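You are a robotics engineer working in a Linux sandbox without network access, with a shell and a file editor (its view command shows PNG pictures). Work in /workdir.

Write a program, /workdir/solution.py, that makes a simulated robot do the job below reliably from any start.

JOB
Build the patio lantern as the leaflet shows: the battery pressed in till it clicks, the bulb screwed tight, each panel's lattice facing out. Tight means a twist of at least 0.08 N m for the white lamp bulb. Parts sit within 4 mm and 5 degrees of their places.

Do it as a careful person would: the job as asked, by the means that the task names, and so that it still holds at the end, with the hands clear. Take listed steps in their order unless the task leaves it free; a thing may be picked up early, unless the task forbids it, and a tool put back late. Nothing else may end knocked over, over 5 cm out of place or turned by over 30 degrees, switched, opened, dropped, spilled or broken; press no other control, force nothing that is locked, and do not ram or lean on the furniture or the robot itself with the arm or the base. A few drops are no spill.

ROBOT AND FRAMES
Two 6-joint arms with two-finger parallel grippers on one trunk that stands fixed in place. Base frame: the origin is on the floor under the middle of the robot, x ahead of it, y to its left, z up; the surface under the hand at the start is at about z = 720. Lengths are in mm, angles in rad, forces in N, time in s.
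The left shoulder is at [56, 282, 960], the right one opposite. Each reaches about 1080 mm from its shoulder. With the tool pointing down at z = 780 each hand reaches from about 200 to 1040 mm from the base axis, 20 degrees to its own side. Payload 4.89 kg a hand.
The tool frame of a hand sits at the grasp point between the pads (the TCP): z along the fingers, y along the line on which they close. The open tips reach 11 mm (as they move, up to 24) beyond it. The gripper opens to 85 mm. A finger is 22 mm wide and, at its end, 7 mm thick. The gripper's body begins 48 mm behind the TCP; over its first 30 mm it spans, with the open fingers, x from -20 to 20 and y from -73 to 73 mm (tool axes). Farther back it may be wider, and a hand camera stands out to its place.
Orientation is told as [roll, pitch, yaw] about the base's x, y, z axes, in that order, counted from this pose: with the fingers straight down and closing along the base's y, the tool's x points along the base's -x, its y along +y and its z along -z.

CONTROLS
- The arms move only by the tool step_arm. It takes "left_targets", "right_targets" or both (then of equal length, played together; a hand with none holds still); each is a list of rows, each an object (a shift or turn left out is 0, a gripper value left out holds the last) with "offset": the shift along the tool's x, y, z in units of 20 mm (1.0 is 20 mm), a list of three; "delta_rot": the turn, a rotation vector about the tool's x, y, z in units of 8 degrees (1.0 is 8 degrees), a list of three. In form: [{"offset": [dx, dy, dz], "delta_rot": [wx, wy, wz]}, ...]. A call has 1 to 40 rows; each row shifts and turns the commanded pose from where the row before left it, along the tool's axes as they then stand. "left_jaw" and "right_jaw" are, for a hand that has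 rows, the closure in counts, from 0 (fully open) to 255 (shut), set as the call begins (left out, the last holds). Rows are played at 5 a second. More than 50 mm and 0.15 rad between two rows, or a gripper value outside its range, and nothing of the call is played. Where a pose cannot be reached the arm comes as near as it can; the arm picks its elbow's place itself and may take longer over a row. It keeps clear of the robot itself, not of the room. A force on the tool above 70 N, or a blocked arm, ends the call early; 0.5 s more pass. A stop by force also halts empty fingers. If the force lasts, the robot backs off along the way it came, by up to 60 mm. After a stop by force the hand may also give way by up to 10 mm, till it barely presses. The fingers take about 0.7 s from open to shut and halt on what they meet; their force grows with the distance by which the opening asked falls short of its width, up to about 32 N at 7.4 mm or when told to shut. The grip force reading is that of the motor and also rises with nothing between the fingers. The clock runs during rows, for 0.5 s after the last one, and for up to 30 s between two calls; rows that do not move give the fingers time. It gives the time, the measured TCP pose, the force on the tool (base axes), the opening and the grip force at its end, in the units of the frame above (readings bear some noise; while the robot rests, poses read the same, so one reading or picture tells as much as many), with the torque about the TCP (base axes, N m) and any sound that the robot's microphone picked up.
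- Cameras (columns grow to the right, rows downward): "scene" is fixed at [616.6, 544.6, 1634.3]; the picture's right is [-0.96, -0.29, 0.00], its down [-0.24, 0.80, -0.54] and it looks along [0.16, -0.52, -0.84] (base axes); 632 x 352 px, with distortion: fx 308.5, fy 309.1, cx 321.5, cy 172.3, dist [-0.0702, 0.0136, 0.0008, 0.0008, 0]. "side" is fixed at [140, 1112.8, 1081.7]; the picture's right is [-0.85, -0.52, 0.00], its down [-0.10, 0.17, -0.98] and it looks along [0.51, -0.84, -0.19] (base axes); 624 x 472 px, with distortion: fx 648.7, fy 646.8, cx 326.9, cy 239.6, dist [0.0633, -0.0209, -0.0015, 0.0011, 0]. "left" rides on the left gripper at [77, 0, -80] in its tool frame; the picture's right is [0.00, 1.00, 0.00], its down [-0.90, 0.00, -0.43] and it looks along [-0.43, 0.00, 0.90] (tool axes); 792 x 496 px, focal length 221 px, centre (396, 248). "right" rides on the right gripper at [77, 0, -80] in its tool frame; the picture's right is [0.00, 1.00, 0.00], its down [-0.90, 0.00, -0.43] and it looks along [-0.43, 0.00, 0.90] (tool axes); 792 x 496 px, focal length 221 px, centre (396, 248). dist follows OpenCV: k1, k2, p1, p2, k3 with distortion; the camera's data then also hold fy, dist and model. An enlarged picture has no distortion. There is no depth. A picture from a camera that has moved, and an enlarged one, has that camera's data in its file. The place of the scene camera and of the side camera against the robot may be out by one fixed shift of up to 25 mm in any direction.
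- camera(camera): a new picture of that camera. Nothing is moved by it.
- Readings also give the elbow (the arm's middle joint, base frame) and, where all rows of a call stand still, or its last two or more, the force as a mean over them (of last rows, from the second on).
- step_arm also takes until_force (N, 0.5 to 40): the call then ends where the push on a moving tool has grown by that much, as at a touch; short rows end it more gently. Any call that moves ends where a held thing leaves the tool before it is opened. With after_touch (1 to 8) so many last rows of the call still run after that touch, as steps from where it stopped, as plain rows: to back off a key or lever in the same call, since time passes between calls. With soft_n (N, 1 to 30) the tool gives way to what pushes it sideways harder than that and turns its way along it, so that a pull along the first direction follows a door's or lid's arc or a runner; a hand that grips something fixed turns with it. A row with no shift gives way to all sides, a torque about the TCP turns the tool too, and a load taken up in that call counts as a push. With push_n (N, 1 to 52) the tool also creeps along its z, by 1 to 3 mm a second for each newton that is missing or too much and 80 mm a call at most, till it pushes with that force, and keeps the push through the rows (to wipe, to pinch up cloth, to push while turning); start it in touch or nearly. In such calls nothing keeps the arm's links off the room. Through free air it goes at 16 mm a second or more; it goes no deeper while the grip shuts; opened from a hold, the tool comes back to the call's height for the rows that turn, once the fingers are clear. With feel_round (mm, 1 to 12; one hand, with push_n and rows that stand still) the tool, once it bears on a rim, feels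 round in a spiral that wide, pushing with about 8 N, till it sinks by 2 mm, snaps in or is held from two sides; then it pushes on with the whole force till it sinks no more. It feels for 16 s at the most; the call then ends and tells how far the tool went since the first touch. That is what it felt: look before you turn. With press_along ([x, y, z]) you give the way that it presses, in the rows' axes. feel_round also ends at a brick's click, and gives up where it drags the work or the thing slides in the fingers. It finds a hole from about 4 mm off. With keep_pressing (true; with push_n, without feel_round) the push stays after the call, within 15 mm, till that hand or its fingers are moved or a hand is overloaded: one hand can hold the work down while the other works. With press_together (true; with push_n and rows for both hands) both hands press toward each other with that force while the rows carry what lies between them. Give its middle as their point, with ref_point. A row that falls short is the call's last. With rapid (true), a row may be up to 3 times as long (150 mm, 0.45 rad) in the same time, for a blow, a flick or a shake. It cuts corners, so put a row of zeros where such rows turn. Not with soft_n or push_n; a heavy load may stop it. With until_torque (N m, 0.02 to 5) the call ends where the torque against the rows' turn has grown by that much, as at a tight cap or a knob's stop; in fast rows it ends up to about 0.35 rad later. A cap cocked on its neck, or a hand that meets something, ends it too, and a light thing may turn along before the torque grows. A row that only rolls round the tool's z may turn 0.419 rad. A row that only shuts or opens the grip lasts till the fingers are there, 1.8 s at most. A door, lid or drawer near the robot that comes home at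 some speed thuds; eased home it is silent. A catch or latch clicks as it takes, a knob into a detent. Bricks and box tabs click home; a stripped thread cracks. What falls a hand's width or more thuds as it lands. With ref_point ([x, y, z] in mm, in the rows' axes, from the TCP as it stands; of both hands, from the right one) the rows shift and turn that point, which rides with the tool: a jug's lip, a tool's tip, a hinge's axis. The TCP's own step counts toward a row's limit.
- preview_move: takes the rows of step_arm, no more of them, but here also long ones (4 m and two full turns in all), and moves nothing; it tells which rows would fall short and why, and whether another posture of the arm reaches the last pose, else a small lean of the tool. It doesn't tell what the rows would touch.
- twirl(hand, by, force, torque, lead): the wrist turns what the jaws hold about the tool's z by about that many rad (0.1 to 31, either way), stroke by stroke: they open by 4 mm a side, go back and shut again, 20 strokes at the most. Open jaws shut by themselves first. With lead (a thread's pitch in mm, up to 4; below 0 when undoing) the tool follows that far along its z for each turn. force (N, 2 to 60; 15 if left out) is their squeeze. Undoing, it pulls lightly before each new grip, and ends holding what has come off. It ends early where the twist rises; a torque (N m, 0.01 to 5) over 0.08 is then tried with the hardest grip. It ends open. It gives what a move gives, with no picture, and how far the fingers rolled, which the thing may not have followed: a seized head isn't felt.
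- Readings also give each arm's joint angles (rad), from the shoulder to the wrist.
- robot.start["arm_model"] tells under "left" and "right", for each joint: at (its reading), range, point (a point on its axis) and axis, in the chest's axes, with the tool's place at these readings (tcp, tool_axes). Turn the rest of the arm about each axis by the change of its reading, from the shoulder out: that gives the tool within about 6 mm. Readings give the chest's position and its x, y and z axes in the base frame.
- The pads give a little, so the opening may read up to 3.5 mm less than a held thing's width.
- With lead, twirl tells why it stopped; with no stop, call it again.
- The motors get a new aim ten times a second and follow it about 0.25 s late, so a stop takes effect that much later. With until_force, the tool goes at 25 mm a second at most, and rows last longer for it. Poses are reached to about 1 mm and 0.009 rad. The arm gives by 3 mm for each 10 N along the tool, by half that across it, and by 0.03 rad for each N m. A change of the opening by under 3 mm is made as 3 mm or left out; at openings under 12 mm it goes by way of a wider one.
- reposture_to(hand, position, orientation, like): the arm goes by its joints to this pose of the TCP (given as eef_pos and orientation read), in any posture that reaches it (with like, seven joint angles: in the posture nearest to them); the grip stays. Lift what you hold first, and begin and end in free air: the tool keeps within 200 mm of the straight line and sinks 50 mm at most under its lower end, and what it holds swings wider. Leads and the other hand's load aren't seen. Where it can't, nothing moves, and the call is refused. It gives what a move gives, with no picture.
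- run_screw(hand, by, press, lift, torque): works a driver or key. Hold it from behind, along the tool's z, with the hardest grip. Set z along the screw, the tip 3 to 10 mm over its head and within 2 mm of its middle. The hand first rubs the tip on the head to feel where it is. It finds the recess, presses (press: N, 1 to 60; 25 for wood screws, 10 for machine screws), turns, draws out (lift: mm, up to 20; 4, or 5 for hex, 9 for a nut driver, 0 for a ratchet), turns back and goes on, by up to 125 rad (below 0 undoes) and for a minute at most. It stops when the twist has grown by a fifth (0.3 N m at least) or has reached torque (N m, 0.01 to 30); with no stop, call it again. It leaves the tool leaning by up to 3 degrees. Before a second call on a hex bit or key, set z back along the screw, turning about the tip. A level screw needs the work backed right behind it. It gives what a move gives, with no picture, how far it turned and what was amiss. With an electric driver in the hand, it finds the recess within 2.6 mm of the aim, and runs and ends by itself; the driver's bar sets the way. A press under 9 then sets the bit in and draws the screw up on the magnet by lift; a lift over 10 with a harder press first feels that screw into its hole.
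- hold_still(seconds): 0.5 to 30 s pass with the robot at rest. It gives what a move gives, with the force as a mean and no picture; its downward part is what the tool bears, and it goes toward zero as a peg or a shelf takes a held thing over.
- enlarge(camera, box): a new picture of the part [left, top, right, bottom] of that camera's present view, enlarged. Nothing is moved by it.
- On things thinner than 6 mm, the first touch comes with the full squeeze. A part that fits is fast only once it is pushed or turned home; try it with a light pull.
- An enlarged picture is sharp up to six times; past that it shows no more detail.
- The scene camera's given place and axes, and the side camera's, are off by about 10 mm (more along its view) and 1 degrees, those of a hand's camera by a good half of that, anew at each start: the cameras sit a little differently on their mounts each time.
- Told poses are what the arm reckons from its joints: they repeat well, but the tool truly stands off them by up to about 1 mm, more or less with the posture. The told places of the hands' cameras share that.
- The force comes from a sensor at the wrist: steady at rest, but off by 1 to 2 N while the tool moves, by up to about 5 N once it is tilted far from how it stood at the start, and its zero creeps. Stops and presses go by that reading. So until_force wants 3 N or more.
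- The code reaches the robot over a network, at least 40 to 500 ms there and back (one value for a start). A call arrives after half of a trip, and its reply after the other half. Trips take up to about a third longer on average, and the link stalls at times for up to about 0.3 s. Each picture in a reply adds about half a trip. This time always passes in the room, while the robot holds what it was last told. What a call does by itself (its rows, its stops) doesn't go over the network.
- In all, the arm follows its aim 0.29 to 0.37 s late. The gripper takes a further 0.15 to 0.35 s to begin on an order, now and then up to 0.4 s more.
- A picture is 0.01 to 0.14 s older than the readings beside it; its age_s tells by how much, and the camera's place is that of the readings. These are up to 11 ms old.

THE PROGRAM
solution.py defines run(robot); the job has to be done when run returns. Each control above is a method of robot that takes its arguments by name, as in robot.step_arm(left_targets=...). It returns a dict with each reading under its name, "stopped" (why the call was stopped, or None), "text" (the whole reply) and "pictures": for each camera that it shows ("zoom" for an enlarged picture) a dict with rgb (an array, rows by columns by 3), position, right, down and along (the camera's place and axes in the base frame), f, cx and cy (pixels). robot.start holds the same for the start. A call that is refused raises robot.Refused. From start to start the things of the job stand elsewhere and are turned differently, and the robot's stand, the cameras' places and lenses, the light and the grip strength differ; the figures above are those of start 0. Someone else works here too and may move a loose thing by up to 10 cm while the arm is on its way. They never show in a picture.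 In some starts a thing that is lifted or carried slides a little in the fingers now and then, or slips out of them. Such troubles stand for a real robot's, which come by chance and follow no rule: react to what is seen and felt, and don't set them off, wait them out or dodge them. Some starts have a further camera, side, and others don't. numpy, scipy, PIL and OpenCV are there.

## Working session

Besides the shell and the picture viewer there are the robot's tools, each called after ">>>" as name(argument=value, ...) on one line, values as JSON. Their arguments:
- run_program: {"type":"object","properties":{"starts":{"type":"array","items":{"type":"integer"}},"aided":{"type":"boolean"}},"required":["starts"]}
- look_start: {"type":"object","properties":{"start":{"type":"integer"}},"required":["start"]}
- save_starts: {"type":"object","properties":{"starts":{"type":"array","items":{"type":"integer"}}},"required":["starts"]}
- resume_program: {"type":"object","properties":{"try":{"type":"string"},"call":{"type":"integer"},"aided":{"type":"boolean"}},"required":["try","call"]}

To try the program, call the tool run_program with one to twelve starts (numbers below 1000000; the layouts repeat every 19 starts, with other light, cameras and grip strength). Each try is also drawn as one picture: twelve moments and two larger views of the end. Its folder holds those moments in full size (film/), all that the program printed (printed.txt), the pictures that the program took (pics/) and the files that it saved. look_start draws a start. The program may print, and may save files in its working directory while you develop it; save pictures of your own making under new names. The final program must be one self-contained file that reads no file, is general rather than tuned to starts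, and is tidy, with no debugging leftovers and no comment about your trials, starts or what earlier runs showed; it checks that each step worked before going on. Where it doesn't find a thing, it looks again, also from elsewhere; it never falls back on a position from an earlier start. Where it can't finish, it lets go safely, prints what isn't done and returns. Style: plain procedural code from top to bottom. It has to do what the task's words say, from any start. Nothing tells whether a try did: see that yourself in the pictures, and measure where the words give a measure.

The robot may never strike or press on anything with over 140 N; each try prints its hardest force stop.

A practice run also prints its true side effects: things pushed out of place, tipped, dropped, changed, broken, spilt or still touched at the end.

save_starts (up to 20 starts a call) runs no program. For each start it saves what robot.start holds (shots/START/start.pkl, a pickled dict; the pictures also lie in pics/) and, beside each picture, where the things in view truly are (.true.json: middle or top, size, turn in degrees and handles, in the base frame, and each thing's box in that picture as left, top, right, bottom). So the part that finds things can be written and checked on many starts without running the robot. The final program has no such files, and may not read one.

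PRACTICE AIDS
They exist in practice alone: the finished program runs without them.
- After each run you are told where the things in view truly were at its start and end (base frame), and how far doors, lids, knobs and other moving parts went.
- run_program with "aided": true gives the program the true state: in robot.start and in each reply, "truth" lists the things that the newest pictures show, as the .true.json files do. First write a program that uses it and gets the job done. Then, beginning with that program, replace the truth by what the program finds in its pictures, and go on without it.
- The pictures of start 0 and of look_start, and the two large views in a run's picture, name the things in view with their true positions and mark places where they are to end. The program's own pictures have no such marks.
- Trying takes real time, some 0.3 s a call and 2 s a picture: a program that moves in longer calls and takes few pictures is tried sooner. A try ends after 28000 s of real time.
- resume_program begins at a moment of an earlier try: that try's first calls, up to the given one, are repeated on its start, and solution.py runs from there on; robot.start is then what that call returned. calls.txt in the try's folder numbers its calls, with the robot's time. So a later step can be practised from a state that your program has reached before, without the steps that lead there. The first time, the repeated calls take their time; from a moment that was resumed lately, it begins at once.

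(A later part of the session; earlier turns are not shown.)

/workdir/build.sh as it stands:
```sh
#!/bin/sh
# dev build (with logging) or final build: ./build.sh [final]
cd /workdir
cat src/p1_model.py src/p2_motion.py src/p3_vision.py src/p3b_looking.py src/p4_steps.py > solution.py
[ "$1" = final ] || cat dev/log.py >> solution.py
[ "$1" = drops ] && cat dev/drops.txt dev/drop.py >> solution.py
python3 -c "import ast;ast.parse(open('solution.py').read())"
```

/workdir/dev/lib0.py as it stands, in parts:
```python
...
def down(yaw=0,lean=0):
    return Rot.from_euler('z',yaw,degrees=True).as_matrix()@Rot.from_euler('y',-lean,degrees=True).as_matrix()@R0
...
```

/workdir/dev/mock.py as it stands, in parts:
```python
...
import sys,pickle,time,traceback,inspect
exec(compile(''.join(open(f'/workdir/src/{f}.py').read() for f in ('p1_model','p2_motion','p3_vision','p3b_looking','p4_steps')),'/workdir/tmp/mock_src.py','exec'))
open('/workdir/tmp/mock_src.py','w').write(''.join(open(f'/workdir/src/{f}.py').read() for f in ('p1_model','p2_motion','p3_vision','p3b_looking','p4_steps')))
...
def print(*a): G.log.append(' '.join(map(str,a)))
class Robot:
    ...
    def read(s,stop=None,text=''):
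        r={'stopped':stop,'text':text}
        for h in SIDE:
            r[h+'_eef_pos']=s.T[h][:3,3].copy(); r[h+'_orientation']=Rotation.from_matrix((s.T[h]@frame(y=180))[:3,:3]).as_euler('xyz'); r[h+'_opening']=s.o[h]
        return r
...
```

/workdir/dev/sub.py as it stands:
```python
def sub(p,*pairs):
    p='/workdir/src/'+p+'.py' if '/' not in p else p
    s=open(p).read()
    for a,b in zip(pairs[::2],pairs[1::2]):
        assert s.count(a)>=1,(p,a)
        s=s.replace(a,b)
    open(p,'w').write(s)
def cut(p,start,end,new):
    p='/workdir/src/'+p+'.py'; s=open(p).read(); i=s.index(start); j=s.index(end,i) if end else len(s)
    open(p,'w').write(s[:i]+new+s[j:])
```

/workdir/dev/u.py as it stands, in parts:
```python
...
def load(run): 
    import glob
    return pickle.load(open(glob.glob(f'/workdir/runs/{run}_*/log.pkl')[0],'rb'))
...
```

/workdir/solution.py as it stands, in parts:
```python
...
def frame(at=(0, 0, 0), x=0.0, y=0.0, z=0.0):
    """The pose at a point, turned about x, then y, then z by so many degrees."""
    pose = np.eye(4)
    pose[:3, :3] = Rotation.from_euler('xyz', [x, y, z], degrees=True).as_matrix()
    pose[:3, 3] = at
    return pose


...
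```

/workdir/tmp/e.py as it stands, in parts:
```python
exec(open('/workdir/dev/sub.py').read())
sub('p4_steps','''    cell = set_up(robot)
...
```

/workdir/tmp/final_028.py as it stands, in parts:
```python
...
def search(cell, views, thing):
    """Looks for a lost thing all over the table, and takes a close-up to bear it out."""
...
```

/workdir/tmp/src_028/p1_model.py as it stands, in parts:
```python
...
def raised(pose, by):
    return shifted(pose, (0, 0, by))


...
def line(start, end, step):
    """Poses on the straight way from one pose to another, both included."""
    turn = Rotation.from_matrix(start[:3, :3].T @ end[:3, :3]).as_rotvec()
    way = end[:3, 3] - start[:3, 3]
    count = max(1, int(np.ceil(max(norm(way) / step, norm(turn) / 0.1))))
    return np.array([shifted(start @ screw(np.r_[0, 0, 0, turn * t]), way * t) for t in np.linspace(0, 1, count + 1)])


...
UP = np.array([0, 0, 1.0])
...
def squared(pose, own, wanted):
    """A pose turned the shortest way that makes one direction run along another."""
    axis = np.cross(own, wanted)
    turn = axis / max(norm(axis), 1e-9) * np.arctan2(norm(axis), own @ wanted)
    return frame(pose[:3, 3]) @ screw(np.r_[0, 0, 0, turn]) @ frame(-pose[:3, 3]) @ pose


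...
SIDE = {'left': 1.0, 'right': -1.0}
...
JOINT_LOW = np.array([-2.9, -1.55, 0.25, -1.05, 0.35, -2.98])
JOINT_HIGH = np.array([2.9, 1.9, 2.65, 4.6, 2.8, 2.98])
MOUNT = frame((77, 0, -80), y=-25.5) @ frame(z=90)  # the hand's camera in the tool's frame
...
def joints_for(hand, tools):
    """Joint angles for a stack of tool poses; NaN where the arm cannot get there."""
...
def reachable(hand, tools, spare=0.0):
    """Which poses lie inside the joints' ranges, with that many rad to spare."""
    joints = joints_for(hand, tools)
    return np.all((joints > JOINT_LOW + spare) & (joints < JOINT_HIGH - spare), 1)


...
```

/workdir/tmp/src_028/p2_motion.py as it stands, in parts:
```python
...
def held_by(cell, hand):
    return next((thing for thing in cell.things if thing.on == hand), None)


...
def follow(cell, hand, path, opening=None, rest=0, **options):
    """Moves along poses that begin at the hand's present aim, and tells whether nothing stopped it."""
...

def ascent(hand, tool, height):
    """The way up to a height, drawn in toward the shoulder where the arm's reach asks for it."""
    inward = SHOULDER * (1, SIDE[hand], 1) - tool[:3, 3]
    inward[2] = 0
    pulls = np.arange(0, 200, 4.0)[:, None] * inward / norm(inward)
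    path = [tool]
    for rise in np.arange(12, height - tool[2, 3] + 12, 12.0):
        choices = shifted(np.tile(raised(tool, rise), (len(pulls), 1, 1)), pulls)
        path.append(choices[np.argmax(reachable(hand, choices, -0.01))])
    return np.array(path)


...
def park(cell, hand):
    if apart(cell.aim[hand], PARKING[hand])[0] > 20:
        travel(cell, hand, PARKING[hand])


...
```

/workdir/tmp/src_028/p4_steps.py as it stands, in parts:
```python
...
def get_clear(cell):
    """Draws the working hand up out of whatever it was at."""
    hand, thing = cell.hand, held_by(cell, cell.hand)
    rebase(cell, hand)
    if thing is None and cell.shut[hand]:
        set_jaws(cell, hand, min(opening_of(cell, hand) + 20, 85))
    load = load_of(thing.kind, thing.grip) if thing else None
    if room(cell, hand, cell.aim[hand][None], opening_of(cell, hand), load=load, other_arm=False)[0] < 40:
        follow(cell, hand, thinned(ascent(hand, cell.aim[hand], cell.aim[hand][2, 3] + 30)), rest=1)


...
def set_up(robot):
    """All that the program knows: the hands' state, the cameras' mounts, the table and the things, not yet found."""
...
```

```bash
cd /workdir; cp tmp/final_028.py solution.py; python3 - <<'EOF'
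import pickle,re,numpy as np
out=pickle.load(open('runs/030_start0/probe.pkl','rb'))
seen=set()
for h,Q,t in out:
    k=re.sub(r'-?[\d.]+','#',t)[:200]
    if k not in seen and len(seen)<8: seen.add(k); print(t[:700]); print('--')
for h,Q,t in out:
    m=re.search(r'rows? (\d+)',t)
    if m: print(np.round(Q[-1][3:],2), 'first',m.group(1), np.round(Q[int(m.group(1))][3:],2), 'body' in t.split(';')[0])
EOF
```

```text
every row is in reach
--
left hand would fall short: row 31, 32, 33, 34, 35, 36, 37, 38, 39, 40 (row 31: the arm would meet the robot's body; short by 13.0 mm and 0.052 rad; another posture of the arm reaches the last pose)
--
left hand would fall short: row 35, 36, 37, 38, 39, 40 (row 35: the arm would meet the robot's body; short by 17.0 mm and 0.07 rad; another posture of the arm reaches the last pose)
--
left hand would fall short: row 32, 33, 34, 35, 36, 37, 38, 39, 40 (row 32: the arm would meet the robot's body; short by 19.0 mm and 0.07 rad; another posture of the arm reaches the last pose)
--
left hand would fall short: row 33, 34, 35, 36, 37, 38, 39, 40 (row 33: the arm would meet the robot's body; short by 11.0 mm and 0.052 rad; another posture of the arm reaches the last pose)
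--
left hand would fall short: row 30, 31, 32, 33, 34, 35, 36, 37, 38, 39, 40 (row 30: the arm would meet the robot's body; short by 11.0 mm and 0.052 rad; another posture of the arm reaches the last pose)
--
left hand would fall short: row 29, 30, 31, 32, 33, 34, 35, 36, 37, 38, 39, 40 (row 29: the arm would meet the robot's body; short by 17.0 mm and 0.07 rad; another posture of the arm reaches the last pose)
--
left hand would fall short: row 34, 35, 36, 37, 38, 39, 40 (row 34: the arm would meet the robot's body; short by 22.0 mm and 0.087 rad; another posture of the arm reaches the last pose)
--
[-1.05  1.7  -2.8 ] first 31 [-0.26  1.7  -2.8 ] True
[-1.05  1.7  -0.7 ] first 35 [-0.61  1.7  -0.7 ] True
[-1.05  1.7   0.  ] first 32 [-0.34  1.7   0.  ] True
[-1.05  1.7   0.7 ] first 31 [-0.26  1.7   0.7 ] True
[-1.05  1.7   2.8 ] first 33 [-0.43  1.7   2.8 ] True
[-1.05  1.9  -2.8 ] first 30 [-0.17  1.9  -2.8 ] True
[-1.05  1.9  -2.1 ] first 29 [-0.08  1.9  -2.1 ] True
[-1.05  1.9  -1.4 ] first 34 [-0.52  1.9  -1.4 ] True
[-1.05  1.9  -0.7 ] first 32 [-0.34  1.9  -0.7 ] True
[-1.05  1.9   0.  ] first 31 [-0.26  1.9   0.  ] True
[-1.05  1.9   0.7 ] first 29 [-0.08  1.9   0.7 ] True
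[-1.05  1.9   1.4 ] first 29 [-0.08  1.9   1.4 ] True
[-1.05  1.9   2.1 ] first 33 [-0.43  1.9   2.1 ] True
[-1.05  1.9   2.8 ] first 32 [-0.34  1.9   2.8 ] True
[-1.05  2.05 -2.8 ] first 31 [-0.26  2.05 -2.8 ] True
[-1.05  2.05 -2.1 ] first 28 [ 0.01  2.05 -2.1 ] True
[-1.05  2.05 -1.4 ] first 29 [-0.08  2.05 -1.4 ] True
[-1.05  2.05 -0.7 ] first 31 [-0.26  2.05 -0.7 ] True
[-1.05  2.05  0.  ] first 32 [-0.34  2.05  0.  ] True
[-1.05  2.05  0.7 ] first 29 [-0.08  2.05  0.7 ] True
[-1.05  2.05  1.4 ] first 28 [0.01 2.05 1.4 ] True
[-1.05  2.05  2.1 ] first 30 [-0.17  2.05  2.1 ] True
[-1.05  2.05  2.8 ] first 32 [-0.34  2.05  2.8 ] True
[-1.05  2.2  -2.8 ] first 30 [-0.17  2.2  -2.8 ] True
[-1.05  2.2  -2.1 ] first 28 [ 0.01  2.2  -2.1 ] True
[-1.05  2.2  -1.4 ] first 28 [ 0.01  2.2  -1.4 ] True
[-1.05  2.2  -0.7 ] first 30 [-0.17  2.2  -0.7 ] True
[-1.05  2.2   0.  ] first 31 [-0.26  2.2   0.  ] True
[-1.05  2.2   0.7 ] first 28 [0.01 2.2  0.7 ] True
[-1.05  2.2   1.4 ] first 28 [0.01 2.2  1.4 ] True
[-1.05  2.2   2.1 ] first 29 [-0.08  2.2   2.1 ] True
[-1.05  2.2   2.8 ] first 30 [-0.17  2.2   2.8 ] True
[-1.05  2.35 -2.8 ] first 30 [-0.17  2.35 -2.8 ] True
[-1.05  2.35 -2.1 ] first 26 [ 0.19  2.35 -2.1 ] True
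[-1.05  2.35 -1.4 ] first 27 [ 0.1   2.35 -1.4 ] True
[-1.05  2.35 -0.7 ] first 29 [-0.08  2.35 -0.7 ] True
[-1.05  2.35  0.  ] first 31 [-0.26  2.35  0.  ] True
[-1.05  2.35  0.7 ] first 26 [0.19 2.35 0.7 ] True
[-1.05  2.35  1.4 ] first 26 [0.19 2.35 1.4 ] True
[-1.05  2.35  2.1 ] first 28 [0.01 2.35 2.1 ] True
[-1.05  2.35  2.8 ] first 30 [-0.17  2.35  2.8 ] True
[ 4.6  2.5 -2.8] first 39 [ 4.5  2.5 -2.8] True
[-1.05  2.5  -2.8 ] first 30 [-0.17  2.5  -2.8 ] True
[ 4.6  2.5 -2.1] first 40 [ 4.6  2.5 -2.1] True
[-1.05  2.5  -2.1 ] first 24 [ 0.36  2.5  -2.1 ] True
[-1.05  2.5  -1.4 ] first 25 [ 0.27  2.5  -1.4 ] True
[-1.05  2.5  -0.7 ] first 29 [-0.08  2.5  -0.7 ] True
[4.6 2.5 0. ] first 39 [4.5 2.5 0. ] True
[-1.05  2.5   0.  ] first 32 [-0.34  2.5   0.  ] True
[4.6 2.5 0.7] first 39 [4.5 2.5 0.7] True
[-1.05  2.5   0.7 ] first 26 [0.19 2.5  0.7 ] True
[-1.05  2.5   1.4 ] first 24 [0.36 2.5  1.4 ] True
[-1.05  2.5   2.1 ] first 28 [0.01 2.5  2.1 ] True
[-1.05  2.5   2.8 ] first 30 [-0.17  2.5   2.8 ] True
[ 4.6   2.65 -2.8 ] first 35 [ 4.1   2.65 -2.8 ] True
[-1.05  2.65 -2.8 ] first 31 [-0.26  2.65 -2.8 ] True
[ 4.6   2.65 -2.1 ] first 10 [ 1.6   2.65 -2.1 ] True
[-1.05  2.65 -2.1 ] first 10 [ 1.6   2.65 -2.1 ] True
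[-1.05  2.65 -1.4 ] first 23 [ 0.45  2.65 -1.4 ] True
[-1.05  2.65 -0.7 ] first 29 [-0.08  2.65 -0.7 ] True
[4.6  2.65 0.  ] first 36 [4.2  2.65 0.  ] True
[-1.05  2.65  0.  ] first 32 [-0.34  2.65  0.  ] True
[4.6  2.65 0.7 ] first 10 [1.6  2.65 0.7 ] True
[-1.05  2.65  0.7 ] first 10 [1.6  2.65 0.7 ] True
[4.6  2.65 1.4 ] first 10 [1.6  2.65 1.4 ] True
[-1.05  2.65  1.4 ] first 10 [1.6  2.65 1.4 ] True
[-1.05  2.65  2.1 ] first 26 [0.19 2.65 2.1 ] True
[4.6  2.65 2.8 ] first 39 [4.5  2.65 2.8 ] True
[-1.05  2.65  2.8 ] first 31 [-0.26  2.65  2.8 ] True
[ 4.6   2.78 -2.8 ] first 9 [ 1.62  2.66 -2.52] True
[-1.05  2.78 -2.8 ] first 9 [ 1.62  2.66 -2.52] True
[ 4.6   2.78 -2.1 ] first 9 [ 1.62  2.66 -1.89] True
[-1.05  2.78 -2.1 ] first 9 [ 1.62  2.66 -1.89] True
[ 4.6   2.78 -1.4 ] first 10 [ 1.6   2.78 -1.4 ] True
[-1.05  2.78 -1.4 ] first 10 [ 1.6   2.78 -1.4 ] True
[ 4.6   2.78 -0.7 ] first 39 [ 4.5   2.78 -0.7 ] True
[-1.05  2.78 -0.7 ] first 28 [ 0.01  2.78 -0.7 ] True
[4.6  2.78 0.  ] first 34 [4.   2.78 0.  ] True
[-1.05  2.78  0.  ] first 32 [-0.34  2.78  0.  ] True
[4.6  2.78 0.7 ] first 9 [1.62 2.66 0.63] True
[-1.05  2.78  0.7 ] first 9 [1.62 2.66 0.63] True
[4.6  2.78 1.4 ] first 9 [1.62 2.66 1.26] True
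[-1.05  2.78  1.4 ] first 9 [1.62 2.66 1.26] True
[4.6  2.78 2.1 ] first 40 [4.6  2.78 2.1 ] True
[-1.05  2.78  2.1 ] first 24 [0.36 2.78 2.1 ] True
[4.6  2.78 2.8 ] first 37 [4.3  2.78 2.8 ] True
[-1.05  2.78  2.8 ] first 31 [-0.26  2.78  2.8 ] True
```

```bash
cd /workdir; python3 - <<'EOF'
exec(open('/workdir/dev/sub.py').read())
sub('p1_model',"JOINT_HIGH = np.array([2.9, 1.9, 2.65, 4.6, 2.8, 2.98])","JOINT_HIGH = np.array([2.9, 1.9, 2.65, 4.35, 2.48, 2.98])",
'''    """Which poses lie inside the joints' ranges, with that many rad to spare."""
    joints = joints_for(hand, tools)
    return np.all((joints > JOINT_LOW + spare) & (joints < JOINT_HIGH - spare), 1)
''','''    """Which poses lie inside the joints' ranges and keep the hand off its own forearm, with that many rad to spare."""
    joints = joints_for(hand, tools)
    off_forearm = joints[:, 3] - 0.75 * joints[:, 4] + 1.35 > spare
    return np.all((joints > JOINT_LOW + spare) & (joints < JOINT_HIGH - spare), 1) & off_forearm
''')
sub('p2_motion','''def ascent(hand, tool, height):''','''def unfold(cell, hand):
    """Frees a hand that its arm could take no farther, by turning it part way back toward straight down."""
    tool = cell.aim[hand]
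    follow(cell, hand, line(tool, raised(squared(tool, tool[:3, 2], -UP), 100), 10)[:4], rest=1)


def ascent(hand, tool, height):''')
sub('p4_steps','''    """Draws the working hand up out of whatever it was at."""
    hand, thing = cell.hand, held_by(cell, cell.hand)
''','''    """Draws the working hand up out of whatever it was at."""
    for hand in SIDE:
        if f'{hand} hand out of reach' in cell.reading['text']:
            unfold(cell, hand)
    hand, thing = cell.hand, held_by(cell, cell.hand)
''')
EOF
grep -n "cell.reading\b" src/*.py | head -20; cat dev/mk.sh; sed -n 1,80p dev/mock.py
```

```text
src/p2_motion.py:11:    return frame(cell.reading[hand + '_eef_pos'], *np.degrees(cell.reading[hand + '_orientation'])) @ frame(y=180)
src/p2_motion.py:15:    return cell.reading[hand + '_opening']
src/p2_motion.py:28:    cell.reading = reply
src/p4_steps.py:173:    take_reading(cell, cell.reading)
src/p4_steps.py:770:        if f'{hand} hand out of reach' in cell.reading['text']:
#!/bin/sh
# two mock scenarios side by side, terse
cd /workdir; i=0
for s in "$@"; do i=$((i+1)); OMP_NUM_THREADS=1 python3 dev/mock.py $s "${SEEDS:-range(19)}" > tmp/m$i.txt 2>&1 & done; wait
for j in $(seq $i); do grep -m1 -A12 CRASH tmp/m$j.txt | tail -4; tail -1 tmp/m$j.txt; done
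# kinematic mock: belief = truth; checks planning and code paths.  usage: mock.py scenario seeds
import sys,pickle,time,traceback,inspect
exec(compile(''.join(open(f'/workdir/src/{f}.py').read() for f in ('p1_model','p2_motion','p3_vision','p3b_looking','p4_steps')),'/workdir/tmp/mock_src.py','exec'))
open('/workdir/tmp/mock_src.py','w').write(''.join(open(f'/workdir/src/{f}.py').read() for f in ('p1_model','p2_motion','p3_vision','p3b_looking','p4_steps')))
np.set_printoptions(precision=0,suppress=True,linewidth=170)
import os; LAY=pickle.load(open('/workdir/dev/'+os.environ.get('LAY','layouts')+'.pkl','rb')); G=SimpleNamespace(); _pr=print
def print(*a): G.log.append(' '.join(map(str,a)))
class Robot:
    class Refused(Exception): pass
    def __init__(s):
        s.T={'left':pointing((650,268,1033)),'right':pointing((681,-283,1020))}; s.o={'left':85.,'right':85.}; s.t=0; s.w=0; s.start=s.read()
    def read(s,stop=None,text=''):
        r={'stopped':stop,'text':text}
        for h in SIDE:
            r[h+'_eef_pos']=s.T[h][:3,3].copy(); r[h+'_orientation']=Rotation.from_matrix((s.T[h]@frame(y=180))[:3,:3]).as_euler('xyz'); r[h+'_opening']=s.o[h]
        return r
    def step_arm(s,**k):
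        h='left' if 'left_targets' in k else 'right'; c=G.cell; th=held_by(c,h); s.t+=1+.2*len(k[h+'_targets'])
        assert 1<=len(k[h+'_targets'])<=40
        if h+'_jaw' in k: s.o[h]=max(85*(1-k[h+'_jaw']/255),s.w if k[h+'_jaw']==255 else 0)
        for r in k[h+'_targets']:
            d=np.r_[np.array(r.get('offset',[0,0,0]))*20,np.radians(8)*np.array(r.get('delta_rot',[0,0,0]))]
            if norm(d[:3])>50 or norm(d[3:])>(.419 if not d[:5].any() else .15): raise s.Refused('row too long')
            T=s.T[h]@screw(d)
            if not reachable(h,T[None],-.035)[0]: return s.read(None,'out of reach')
            s.T[h]=T
            if th and G.drop and G.drop(c,h,th,T): s.o[h]=0; return s.read()
            if k.get('until_force',99)<6 and 'line_up' not in [f.function for f in inspect.stack(0)[:6]]:
                if th: p=placed(T@inv(th.grip),outline(th.kind)); o=[x for x in besides(c,th)]
                else: p=placed(T,np.array([(x,y*(s.o[h]/2+3),tip_reach(s.o[h])) for y in(1,-1) for x in (11,-11)]))+(0,0,1.5); o=c.things
                if (p[:,2]-heights(c,p,o)).min()<0: return s.read('force')
        return s.read(None,'heard: snap' if 'push_n' in k else '')
    def twirl(s,**k): return s.read(None,'rose to the torque')
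def true_pose(t):
    if t.number in G.true: relocate(G.cell,t,G.true.pop(t.number))
def find(cell,things,hands=None):
    for t in things:
        if t.on=='lost':
            if t.kind in SEATS and not held_by(cell,cell.hand):
                park(cell,OTHER[cell.hand]); spot=middle_of(t)*(1,1,0)+(TABLE+50)*UP; n=0
                for yaw,lean,height in ((-70,25,1020),(0,28,1020),(70,25,1020),(0,-5,1060)):
                    tool=vantage(cell,cell.hand,spot,yaw*SIDE[cell.hand],lean,height)
                    if tool is not None: travel(cell,cell.hand,tool); n+=1
                if n<3: print('views',n)
            else: man_lookout(cell,LOOKOUTS[0])
            true_pose(t); t.on=None
def survey(cell): find(cell,[t for t in cell.things if t.on=='lost' and not t.tries])
def look_at(cell,hand,thing,*a):
    m=thing.on or thing
    if G.mover: G.mover(cell,m)
    if m.number in G.true: m.on='lost'; raise Setback(f'the {m.kind} is not where it was')
def look_at_load(cell,hand,thing,host=None):
    if host:
        if cell.watcher is None: print('no watcher',thing.kind)
        look_at(cell,hand,host)
def hangs_loose(*a): return False
def look_with_both(*a): return [1,1]
def fit_with_host(*a): return [1,1]
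def parts_amiss(*a): return []
def look_at_grooves(*a): pass
def lower_in(cell,hand,thing,host,seat): return glide(cell,hand,host.pose@seat@thing.grip,5)
run_down_grooves=lower_in
_co=close_on
def close_on(cell,hand,thing,grip):
    cell.robot.w=grip.width-.5; G.z0=cell.aim[hand][2,3]; _co(cell,hand,thing,grip); G.picks.append(thing.kind); G.fresh=True
_su=set_up
def set_up(robot):
    c=G.cell=_su(robot); c.table,th=LAY[G.layout]; c.calibrated=set(SIDE)
    for i,t in enumerate(c.things): t.number=i
    for t,(k,P) in zip(c.things,th):
        t.pose=P.copy()
        if t.on=='lost': t.on=None
    return c
_sl=slide
def slide(*a): print('slide'); _sl(*a)
def rest(c,t,P):
    p=placed(P,outline(t.kind)); return raised(P,-(p[:,2]-heights(c,p,besides(c,t))).min())
def fallen(c,t,P,rng):
    """a flat pose near where it fell, not straddling anything"""
    for _ in range(300):
```

```bash
cd /workdir; sed -n 80,140p dev/mock.py | cut -c1-220; time dev/mk.sh none drop:bulb,battery
```

```text
    for _ in range(300):
        A=RESTING[t.kind][0][0] if t.kind!='roof' else frame()
        if t.kind=='panel' and rng.random()<.5: A=frame(y=180)@A
        at=P[:3,3]*(1,1,0)+np.r_[rng.normal(0,{'roof':8,'battery':20,'bulb':50}.get(t.kind,70),2),0]
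        if t.kind=='panel':
            at=P[:3,3]*(1,1,0)+P[:3,1]*rng.choice([-1,1])*rng.uniform(70,95)+np.r_[rng.normal(0,12,2),0]; yaw=heading(P)+rng.normal(0,10)+180*rng.integers(2)
        else: yaw=rng.uniform(0,360)
        Q=rest(c,t,frame(at,z=yaw)@A); o=SimpleNamespace(kind=t.kind,pose=Q); m=middle_of(o); low=placed(Q,outline(t.kind))[:,2].min()
        if low>TABLE+40 or inside_table(c,m)<10: continue
        if abs(heights(c,m[None],besides(c,t))[0]-low)<1: return Q
        if t.kind in SLOTS:   # ramp
            p=placed(Q,outline(t.kind)); on=p[abs(heights(c,p,besides(c,t))-p[:,2])<1]; d=(on.mean(0)-m)*(1,1,0); d/=norm(d)+1e-9
            if t.kind=='post': d=Q[:3,2]*np.sign(Q[:3,2]@d)
            piv=on[np.argmin(on@d)]; L=((piv-p)@d).max()
            if L>60:
                ax=np.cross(d,UP); Q=frame(piv)@screw(np.r_[0,0,0,ax*np.arcsin((low-TABLE)/L)])@frame(-piv)@Q
                if gaps(placed(Q,outline(t.kind))+3*UP,besides(c,t)).min()>0: return Q
    return None
def one(scen,seed):
    rng=np.random.default_rng(seed); G.layout=sorted(LAY)[seed%len(LAY)]; G.log=[]; G.true={}; G.picks=[]; G.drop=G.mover=None; R=Robot()
    if scen.startswith('drop'):
        kinds=scen.split(':')[1].split(','); kind=kinds[rng.integers(len(kinds))]; nth=rng.integers(1,{'post':5,'panel':5,'roof':2}.get(kind,3))
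        def drop(c,h,t,T):
            if t.kind==kind and G.picks.count(kind)==nth and T[2,3]>G.z0+35:
                G.drop=None; Q=fallen(c,t,T@inv(t.grip),rng)
                if Q is None: print('no fall'); return False
                G.true[t.number]=Q; print(f'DROP {kind}#{nth} at {middle_of(SimpleNamespace(kind=kind,pose=Q))}'); return True
        G.drop=drop
    if scen.startswith('move'):
        kind=scen.split(':')[1]; skip=[int(scen.split(':')[2]) if scen.count(':')>1 else 0]
        def mover(c,t):
            if t.kind==kind:
                skip[0]-=1
                if skip[0]>=0: return
                for _ in range(200):
                    a=rng.uniform(0,360); Q=shifted(turned_round(t,rng.uniform(-20,20)),frame(z=a)[:3,0]*rng.uniform(60,100))
                    p=placed(Q,outline(t.kind))
                    if gaps(placed(line(t.pose,Q,20)[1:],outline(t.kind)),[o for o in besides(c,t) if o.on is not t]).min()>5 and inside_table(c,p).min()>10: break
                else: print('no move'); Q=t.pose
                G.mover=None; G.true[t.number]=Q; print(f'MOVE {kind} {t.pose[:2,3]}->{Q[:2,3]}')
        G.mover=mover
    t0=time.process_time()
    try: run(R)
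    except Exception: G.log.append('CRASH '+traceback.format_exc()[-700:])
    out=[]; 
    for l in G.log:
        l=l.replace('Setback: ','')
        if out and out[-1][0]==l: out[-1][1]+=1
        else: out.append([l,1])
    ok='built' in G.log[-1]
    if not ok or VERB: _pr(scen,seed,'L',G.layout,f'{R.t:.0f}s cpu {time.process_time()-t0:.0f} picks {len(G.picks)}',' '.join(l+(f' x{n}' if n>1 else '') for l,n in out)[:900],flush=True)
    return ok
if __name__=='__main__':
    VERB='-v' in sys.argv; r=[one(sys.argv[1],s) for s in eval(sys.argv[2])]; _pr(sys.argv[1],sum(r),'of',len(r))
none 19 of 19
drop:bulb,battery 19 of 19
real	1m48.553s
user	3m21.974s
sys	0m0.323s
```

```bash
cd /workdir; time (SEEDS="range(38)" dev/mk.sh drop:panel drop:post; cat tmp/m1.txt tmp/m2.txt | cut -c1-330 | head -30)
```

```text
drop:panel 38 of 38
drop:post 38 of 38
drop:panel 38 of 38
drop:post 38 of 38
real	5m28.618s
user	9m3.302s
sys	0m0.353s
```

```bash
cd /workdir; ./build.sh final; cat >> solution.py <<'EOF'

def run(robot):
    cell=set_up(robot)
    for t in cell.things: t.pose=frame((0,0,-2000))
    print(joints_for('left',cell.aim['left'][None]))
    get_clear(cell)
    print(cell.reading['text'][:330])
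    park(cell,'left')
    print(cell.reading['text'][:330])
EOF
time (LAY=random SEEDS="range(90)" dev/mk.sh none drop:battery,bulb; cat tmp/m1.txt tmp/m2.txt | cut -c1-330 | head -30)
```

```text
none 90 of 90
drop:battery,bulb 90 of 90
none 90 of 90
drop:battery,bulb 90 of 90
real	7m47.049s
user	14m37.599s
sys	0m1.434s
```

>>> resume_program(try="028_start91", call=124)

```text
start 91: the program ran to its end; ended at 356 s after 3 calls; force stops 0; side effects: none; picture: runs/031_start91/film.png
truly, at the start (base frame, mm): lantern base middle [772.0, -74.0, 743.0], turned -172.0 degrees; grooved post middle [850.0, -278.0, 808.0], turned -88.0 degrees; grooved post middle [853.0, -339.0, 808.0], turned -88.0 degrees; grooved post middle [855.0, -401.0, 808.0], turned -88.0 degrees; grooved post middle [858.0, -463.0, 808.0], turned -88.0 degrees; lattice panel middle [893.0, 249.0, 797.0], turned -30.0 degrees; lattice panel middle [863.0, 197.0, 797.0], turned -30.0 degrees; lattice panel middle [833.0, 145.0, 797.0], turned -30.0 degrees; lattice panel middle [804.0, 93.0, 797.0], turned -30.0 degrees; lantern roof middle [632.0, -320.0, 748.0], turned 177.0 degrees; green battery pack middle [576.0, 217.0, 731.0], turned 93.0 degrees; white lamp bulb middle [637.0, -106.0, 738.0], turned -10.0 degrees; post holder middle [854.0, -370.0, 737.0], turned 2.0 degrees; panel holder middle [850.0, 175.0, 734.0], turned -30.0 degrees
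truly, at the end (base frame, mm): lantern base middle [700.0, -73.0, 743.0], turned -177.0 degrees; grooved post middle [850.0, -278.0, 808.0], turned -88.0 degrees; grooved post middle [853.0, -339.0, 808.0], turned -88.0 degrees; grooved post middle [855.0, -401.0, 808.0], turned -88.0 degrees; grooved post middle [858.0, -463.0, 808.0], turned -88.0 degrees; lattice panel middle [893.0, 249.0, 797.0], turned -30.0 degrees; lattice panel middle [863.0, 197.0, 797.0], turned -30.0 degrees; lattice panel middle [833.0, 145.0, 797.0], turned -30.0 degrees; lattice panel middle [804.0, 93.0, 797.0], turned -30.0 degrees; lantern roof middle [632.0, -320.0, 748.0], turned 177.0 degrees; green battery pack middle [670.0, 269.0, 738.0], turned 150.0 degrees; white lamp bulb middle [670.0, -541.0, 757.0], turned -120.0 degrees
[[ 0.38130617  0.80696397  1.83829733  2.88707754  2.60250383 -1.8454821 ]]
time_s: 347.3
left_eef_pos: [663.5, 257.8, 840.6]
left_orientation: [0.0, 0.763, -2.091]
left_force: [1.0, -2.1, 0.3]
left_wrist_torque: [0.17, 0.13, 0.17]
left_opening: 82.0
left_grasp_force: 0.1
left_joint angles: [0.311, 0.627, 0.0, 1.85, 2.674, 2.313, -1.859]
left_elbow: [294.9, 337.0, 1304.0]
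right_eef_pos: [470.2, -540.3, 
time_s: 355.8
left_eef_pos: [470.9, 540.5, 1079.8]
left_orientation: [0.0, -0.353, -0.787]
left_force: [-1.0, 0.8, -0.9]
left_wrist_torque: [-0.14, -0.21, -0.01]
left_opening: 82.0
left_grasp_force: 0.1
left_joint angles: [-0.817, -0.274, 0.0, 2.002, 1.712, 1.218, -1.607]
left_elbow: [-13.9, 331.1, 1368.9]
right_eef_pos: [470.0,
```

```bash
cd /workdir; ./build.sh final; sed -n 1,330p src/p3_vision.py
```

```text
# ---------------------------------------------------------------- the edges that things show

def edge(a, b):
    """Points along a straight edge, each followed by the edge's direction."""
    a, b = np.array(a, float), np.array(b, float)
    count = max(2, int(round(norm(b - a) ** 0.7 / 1.8)))
    along = (np.arange(count)[:, None] + 0.75) / (count + 0.5)
    return np.c_[a + (b - a) * along, np.tile((b - a) / norm(b - a), (count, 1))]


def corners_of(half_x, half_y, z, x=0.0, y=0.0):
    return [(x + i * half_x, y + j * half_y, z) for i, j in ((1, 1), (-1, 1), (-1, -1), (1, -1))]


def loop(corners):
    return np.vstack([edge(a, b) for a, b in zip(corners, corners[1:] + corners[:1])])


def struts(lower, upper):
    return np.vstack([edge(a, b) for a, b in zip(lower, upper)])


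def block(half_x, half_y, bottom, top):
    lower, upper = corners_of(half_x, half_y, bottom), corners_of(half_x, half_y, top)
    return np.vstack([loop(lower), loop(upper), struts(lower, upper)])


def circle(radius, z, y=0.0, count=20):
    cos, sin = np.cos(np.arange(count) * 2 * np.pi / count), np.sin(np.arange(count) * 2 * np.pi / count)
    return np.c_[radius * cos, y + radius * sin, np.full(count, z), -sin, cos, np.zeros(count)]


def carried(pose, edges):
    return np.c_[placed(pose, edges[:, :3]), edges[:, 3:] @ pose[:3, :3].T]


def post_end(z):
    """The outline of a post's end, with a groove in each side."""
    side = [((10, -10, z), (10, -2.8, z)), ((10, 2.8, z), (10, 10, z)), ((6, -2.8, z), (6, 2.8, z))]
    return np.vstack([carried(frame(z=turn), edge(a, b)) for turn in QUARTERS for a, b in side])


EDGES = {
    'base': np.vstack([loop(corners_of(78, 78, 30)), loop(corners_of(32.3, 13.3, 30, 0, -32)), circle(20, 36, 12)]
                      + [loop(corners_of(12.3, 12.3, 30, x, y)) for x in (-58, 58) for y in (-58, 58)]),
    'battery': block(29.7, 10.6, 0.3, 35.7),
    'post': np.vstack([post_end(0), post_end(156), struts(corners_of(10, 10, 0), corners_of(10, 10, 156))]),
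    'panel': block(51.5, 2.15, 0, 139),
    'roof': np.vstack([loop(corners_of(82.7, 82.7, 16)), block(11.7, 11.7, 31.5, 55.8)]),
    'post holder': np.vstack([loop(corners_of(34.6, 125, z)) for z in (0, 35)]
                             + [loop(corners_of(11, 11, 35, 0, slot[1, 3])) for slot in SLOTS['post']]),
    'panel holder': np.vstack([loop(corners_of(66.2, 120.4, z)) for z in (0, 26.4)]
                              + [loop(corners_of(55, 3.2, 26.4, 0, slot[1, 3])) for slot in SLOTS['panel']]),
    'leaflet': loop([(0, 210, 2), (0, -210, 2), (0, -210, 306), (0, 210, 306)]),
}


def bulb_edges(eye):
    """The bulb's contour as seen from a point in its own frame."""
    facing = frame(z=np.degrees(np.arctan2(eye[1], eye[0])))
    distance = max(np.hypot(eye[0], eye[1]), 1e-6)
    sides = []
    for radius, bottom, top in ((17, 0, 14), (18, 14, 56)):
        if distance > radius:
            x, y = radius ** 2 / distance, radius * np.sqrt(1 - (radius / distance) ** 2)
            sides += [edge((x, side * y, bottom), (x, side * y, top)) for side in (1, -1)]
    foot = circle(17, 0, count=24)
    foot = foot[(foot[:, 0] * distance > 17 ** 2) | (eye[2] < 0)]
    away = np.hypot(distance, eye[2] - 56)
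    towards = frame((0, 0, 56), y=np.degrees(np.arctan2(distance, eye[2] - 56)))
    dome = carried(towards, circle(18 * np.sqrt(1 - (18 / away) ** 2), 18 ** 2 / away, count=32))
    return carried(facing, np.vstack(sides + [foot, dome[dome[:, 2] >= 56]]))


def edges_of(thing, eye):
    return carried(thing.pose, bulb_edges(placed(inv(thing.pose), eye[None])[0]) if thing.kind == 'bulb' else EDGES[thing.kind])


def hand_boxes(opening):
    """The gripper as boxes in the tool's frame, for what it hides."""
    tip, half = tip_reach(opening), opening / 2
    boxes = [((0, 0, -64), (20, 30 + half / 2, 18)), ((0, 0, -190), (36, 40, 105))]
    for side in (1, -1):
        boxes += [((0, side * (half + 4), tip - 19), (12, 4.5, 20)), ((0, side * (half + 14), tip - 44), (15, 14, 26))]
    return boxes


def unhidden(cell, view, points, skip=None):
    """Which points a view shows past the things and the hands."""
    solids = [(thing.pose, SOLIDS[thing.kind]) for thing in cell.things if thing.on != 'lost' and thing is not skip]
    return free_run(solids + view.hands, points, view.pose[:3, 3]) == 1


def edges_seen(cell, view, thing):
    """The edges of a thing, and of what stands in it, that a view should show."""
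    eye = view.pose[:3, 3]
    parts = []
    for part in [thing] + riders(cell, thing):
        edges = edges_of(part, eye)
        parts.append(edges[unhidden(cell, view, edges[:, :3], part if part.kind == 'bulb' else None)])
    edges = np.vstack(parts)
    rays = edges[:, :3] - eye
    crossing = norm(np.cross(rays, edges[:, 3:]), axis=1) > 0.08 * norm(rays, axis=1)
    return edges[crossing & in_picture(view, edges[:, :3])]


# ---------------------------------------------------------------- pictures

WIDTH, HEIGHT, FOCAL = 792, 496, 221.1


def pixels(view, points):
    local = (points - view.pose[:3, 3]) @ view.pose[:3, :3]
    return view.centre + view.focal * local[..., :2] / np.maximum(local[..., 2:], 1e-3)


def values_at(view, image, points):
    column, row = np.clip(pixels(view, points), 0, np.array(image.shape[1::-1]) - 1).astype(int).T
    return image[row, column]


def in_picture(view, points):
    return values_at(view, view.usable, points) > 0


def sample(image, at):
    at = (at - 0.5).astype(np.float32)
    return cv2.remap(image, at[..., 0], at[..., 1], cv2.INTER_LINEAR)


def view_from(cell, hand, picture):
    pose = np.eye(4)
    pose[:3, :3] = Rotation.from_matrix(np.array([picture['right'], picture['down'], picture['along']]).T).as_matrix()
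    pose[:3, 3] = picture['position']
    rgb = cv2.GaussianBlur(np.asarray(picture['rgb'], np.float32), (0, 0), 0.8)
    hands = [(tool_pose(cell, either), hand_boxes(opening_of(cell, either))) for either in SIDE]
    usable = np.pad(np.ones(np.subtract(rgb.shape[:2], 10), np.uint8), 5)
    return SimpleNamespace(hand=hand, hands=hands, rgb=rgb, usable=usable, pose=pose @ cell.mount_error[hand],
                           focal=picture['f'], centre=np.array([picture['cx'], picture['cy']]), fields={})


def unexplained(cell, view, sought):
    """A view without the other things' edges, and without the patterned ones among them."""
    usable = view.usable.copy()
    for thing in besides(cell, sought):
        if thing.kind in ('leaflet', 'panel', 'post'):
            points = placed(thing.pose, outline(thing.kind))
            cv2.fillConvexPoly(usable, cv2.convexHull(np.int32(np.clip(pixels(view, points), -5000, 5000))), 0)
        points = edges_seen(cell, view, thing)[:, :3]
        for at, depth in zip(pixels(view, points), (points - view.pose[:3, 3]) @ view.pose[:3, 2]):
            cv2.circle(usable, (int(at[0]), int(at[1])), int(4 * view.focal / max(depth, 50)) + 1, 0, -1)
    return SimpleNamespace(**{**vars(view), 'usable': usable, 'fields': {}})


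def picture_of(cell, hand, points, margin=15):
    """A hand's picture, enlarged to just hold these points and so many mm round them."""
    pose = tool_pose(cell, hand) @ MOUNT @ cell.mount_error[hand]
    whole = np.array([WIDTH, HEIGHT])
    camera = SimpleNamespace(pose=pose, focal=FOCAL, centre=whole / 2)
    spread = margin * np.vstack([np.eye(3), -np.eye(3)])
    at = np.clip(pixels(camera, (points[:, None] + spread).reshape(-1, 3)), 0, whole)
    size = whole * np.clip((np.ptp(at, axis=0) / whole).max(), 1 / 6, 1)
    corner = np.clip((at.min(0) + at.max(0) - size) / 2, 0, whole - size)
    box = [int(value) for value in np.r_[corner, corner + size]]
    return view_from(cell, hand, cell.robot.enlarge(camera=hand, box=box)['pictures']['zoom'])


def edge_field(view, blur):
    """For each pixel, how plainly an edge runs within so many pixels, as the cosine and sine of its doubled angle."""
    if blur not in view.fields:
        light = view.rgb.mean(2, keepdims=True) + 25
        gx, gy = [cv2.Sobel(view.rgb, cv2.CV_32F, *order, scale=1 / 8) / light for order in ((1, 0), (0, 1))]
        doubled = np.dstack([(gy * gy - gx * gx).sum(2), -2 * (gx * gy).sum(2)])
        doubled *= view.usable[..., None] / (norm(doubled, axis=2, keepdims=True) + 0.05 ** 2)
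        field = max(1.5, blur) * (cv2.GaussianBlur(doubled, (0, 0), blur) - 0.7 * cv2.GaussianBlur(doubled, (0, 0), 2.5 * blur))
        view.fields[blur] = field / np.hypot(1, norm(field, axis=2, keepdims=True))
    return view.fields[blur]


# ---------------------------------------------------------------- fitting things to pictures

def scores(view, edges, poses, blur):
    """How well edges lie on the picture's when carried by each of these poses; blur is in mm."""
    total = np.zeros(len(poses), np.float32)
    if len(edges):
        depth = norm(placed(poses[::len(poses) // 50 + 1], edges[:, :3]).mean((0, 1)) - view.pose[:3, 3])
        field = edge_field(view, max(1.0, round(2 * blur * view.focal / depth) / 2))
        points, directions = np.float32(np.c_[edges[:, :3], np.ones(len(edges))].T), np.float32(edges[:, 3:].T)
        for first in range(0, len(poses), 1000):
            rows = np.float32(np.swapaxes(inv(view.pose)[:3] @ poses[first:first + 1000], 0, 1))
            (x, y, z), (dx, dy, dz) = rows @ points, rows[..., :3] @ directions
            x, y = x / np.maximum(z, 1), y / np.maximum(z, 1)
            dx, dy = dx - x * dz, dy - y * dz
            u, v = [float(view.focal) * value + (float(centre) - 0.5) for value, centre in zip((x, y), view.centre)]
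            found = cv2.remap(field, u, v, cv2.INTER_LINEAR)
            along = (found[..., 0] * (dx * dx - dy * dy) + found[..., 1] * 2 * dx * dy) / (dx * dx + dy * dy + 1e-6)
            total[first:first + 1000] = along.sum(1)
    return total


def combined(turns, shifts):
    """Each of some poses followed by each of some shifts."""
    return shifted(np.repeat(turns, len(shifts), 0), np.tile(shifts, (len(turns), 1)))


def best_move(cell, views, thing, pivot, turns, shifts, blur=1.3):
    """Of some turns about a pivot and some shifts, the pair that brings a thing best onto the pictures."""
    moves = combined(pivot @ np.array(turns) @ inv(pivot), shifts)
    total = sum(scores(view, edges_seen(cell, view, thing), moves, blur) for view in views)
    return moves[np.argmax(total - 0.1 * np.tile(norm(shifts, axis=1), len(turns)))]


def nudge(cell, views, thing, *search):
    relocate(cell, thing, best_move(cell, views, thing, *search) @ thing.pose)


def match_edges(view, edges, reach):
    """For each edge point: the direction across it, how far that way the picture's edge lies, and mm per pixel."""
    points = edges[:, :3]
    across = np.cross(points - view.pose[:3, 3], edges[:, 3:])
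    across /= norm(across, axis=1, keepdims=True)
    at = pixels(view, points)
    along = pixels(view, points + edges[:, 3:]) - at
    along /= norm(along, axis=1, keepdims=True)
    normal = np.c_[-along[:, 1], along[:, 0]]
    scale = 1 / (((pixels(view, points + across) - at) * normal).sum(1) + 1e-9)
    offsets = steps(16, 0.5)
    line_at = at[:, None] + offsets[:, None] * normal[:, None]
    profile = np.mean([sample(view.rgb, line_at + k * along[:, None]) for k in (-3, -1.5, 0, 1.5, 3)], 0)
    slope = norm(profile[:, 2:] - profile[:, :-2], axis=2)
    before, here, after = slope[:, :-2], slope[:, 1:-1], slope[:, 2:]
    contrast = here / (profile[:, 2:-2].mean(2) + 25)
    nearness = offsets[2:-2] / np.maximum(reach / abs(scale), 2)[:, None]
    merit = np.sqrt(contrast) * np.exp(-1.5 * nearness ** 2)
    merit *= (here > before) & (here >= after) & (contrast > 0.03) & (abs(nearness) < 1.3)
    best = np.arange(len(points)), merit.argmax(1)
    between = 0.25 * (before[best] - after[best]) / np.minimum(before[best] - 2 * here[best] + after[best], -1e-6)
    return across, np.where(merit[best] > 0, (offsets[2:-2][best[1]] + between) * scale, np.nan), abs(scale)


def refine(cell, views, movers):
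    """Fits poses to the pictures' edges. A mover is a thing, a pivot, and its doubt in mm and degrees about that.

    All views but the first may give a little, as the two arms do not quite agree on where they are.
    """
    views = views[:1] + [SimpleNamespace(**vars(view)) for view in views[1:]]
    things = [mover[0] for mover in movers]
    movers = movers + [(view, view.pose, (1, 1, 1, 0.2, 0.2, 0.1)) for view in views[1:]]
    doubt = np.concatenate([np.r_[spread[:3], np.radians(spread[3:])] for _, _, spread in movers])
    moved = np.zeros(len(doubt))
    for reach in (2.5, 2.0, 1.5, 1.0, 0.8):
        slopes, misses = [np.zeros((0, len(doubt)))], [np.zeros(0)]
        for view in views:
            for thing in things:
                edges = edges_seen(cell, view, thing)
                if len(edges):
                    across, miss, scale = match_edges(view, edges, reach)
                    blocks = [((mover is thing) - (mover is view)) * np.c_[
                        across @ pivot[:3, :3], np.cross(edges[:, :3] - pivot[:3, 3], across) @ pivot[:3, :3]]
                        for mover, pivot, _ in movers]
                    noise, found = 0.2 + 0.6 * scale, np.isfinite(miss)
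                    slopes.append((np.hstack(blocks) * doubt / noise[:, None])[found])
                    misses.append((miss / noise)[found])
        slopes, misses, step = np.vstack(slopes), np.concatenate(misses), np.zeros(len(doubt))
        for _ in range(6):
            weights = 0.3 / (1 + ((misses - slopes @ step) / reach) ** 2) ** 2
            step = np.linalg.solve((slopes.T * weights) @ slopes + np.eye(len(doubt)), (slopes.T * weights) @ misses - moved)
        moved += step
        for (mover, pivot, _), change in zip(movers, (step * doubt).reshape(-1, 6)):
            relocate(cell, mover, pivot @ screw(change) @ inv(pivot) @ mover.pose)
    return [agreement(cell, views, thing) for thing in things]


def edges_met(cell, views, thing):
    """How many of a thing's edge points the pictures show where they should be, and out of how many."""
    hits = count = 0
    for view in views:
        edges = edges_seen(cell, view, thing)
        if len(edges):
            _, miss, scale = match_edges(view, edges, 0.8)
            hits, count = hits + np.sum(abs(miss) < 0.4 + 0.8 * scale), count + len(edges)
    return hits, count


def agreement(cell, views, thing):
    hits, count = edges_met(cell, views, thing)
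    return hits / max(count, 25)
```

```bash
cd /workdir; sed -n 331,700p src/p3_vision.py; wc -l src/*.py
```

```text
   359 src/p1_model.py
   207 src/p2_motion.py
   288 src/p3_vision.py
   521 src/p3b_looking.py
   834 src/p4_steps.py
  2209 total
```

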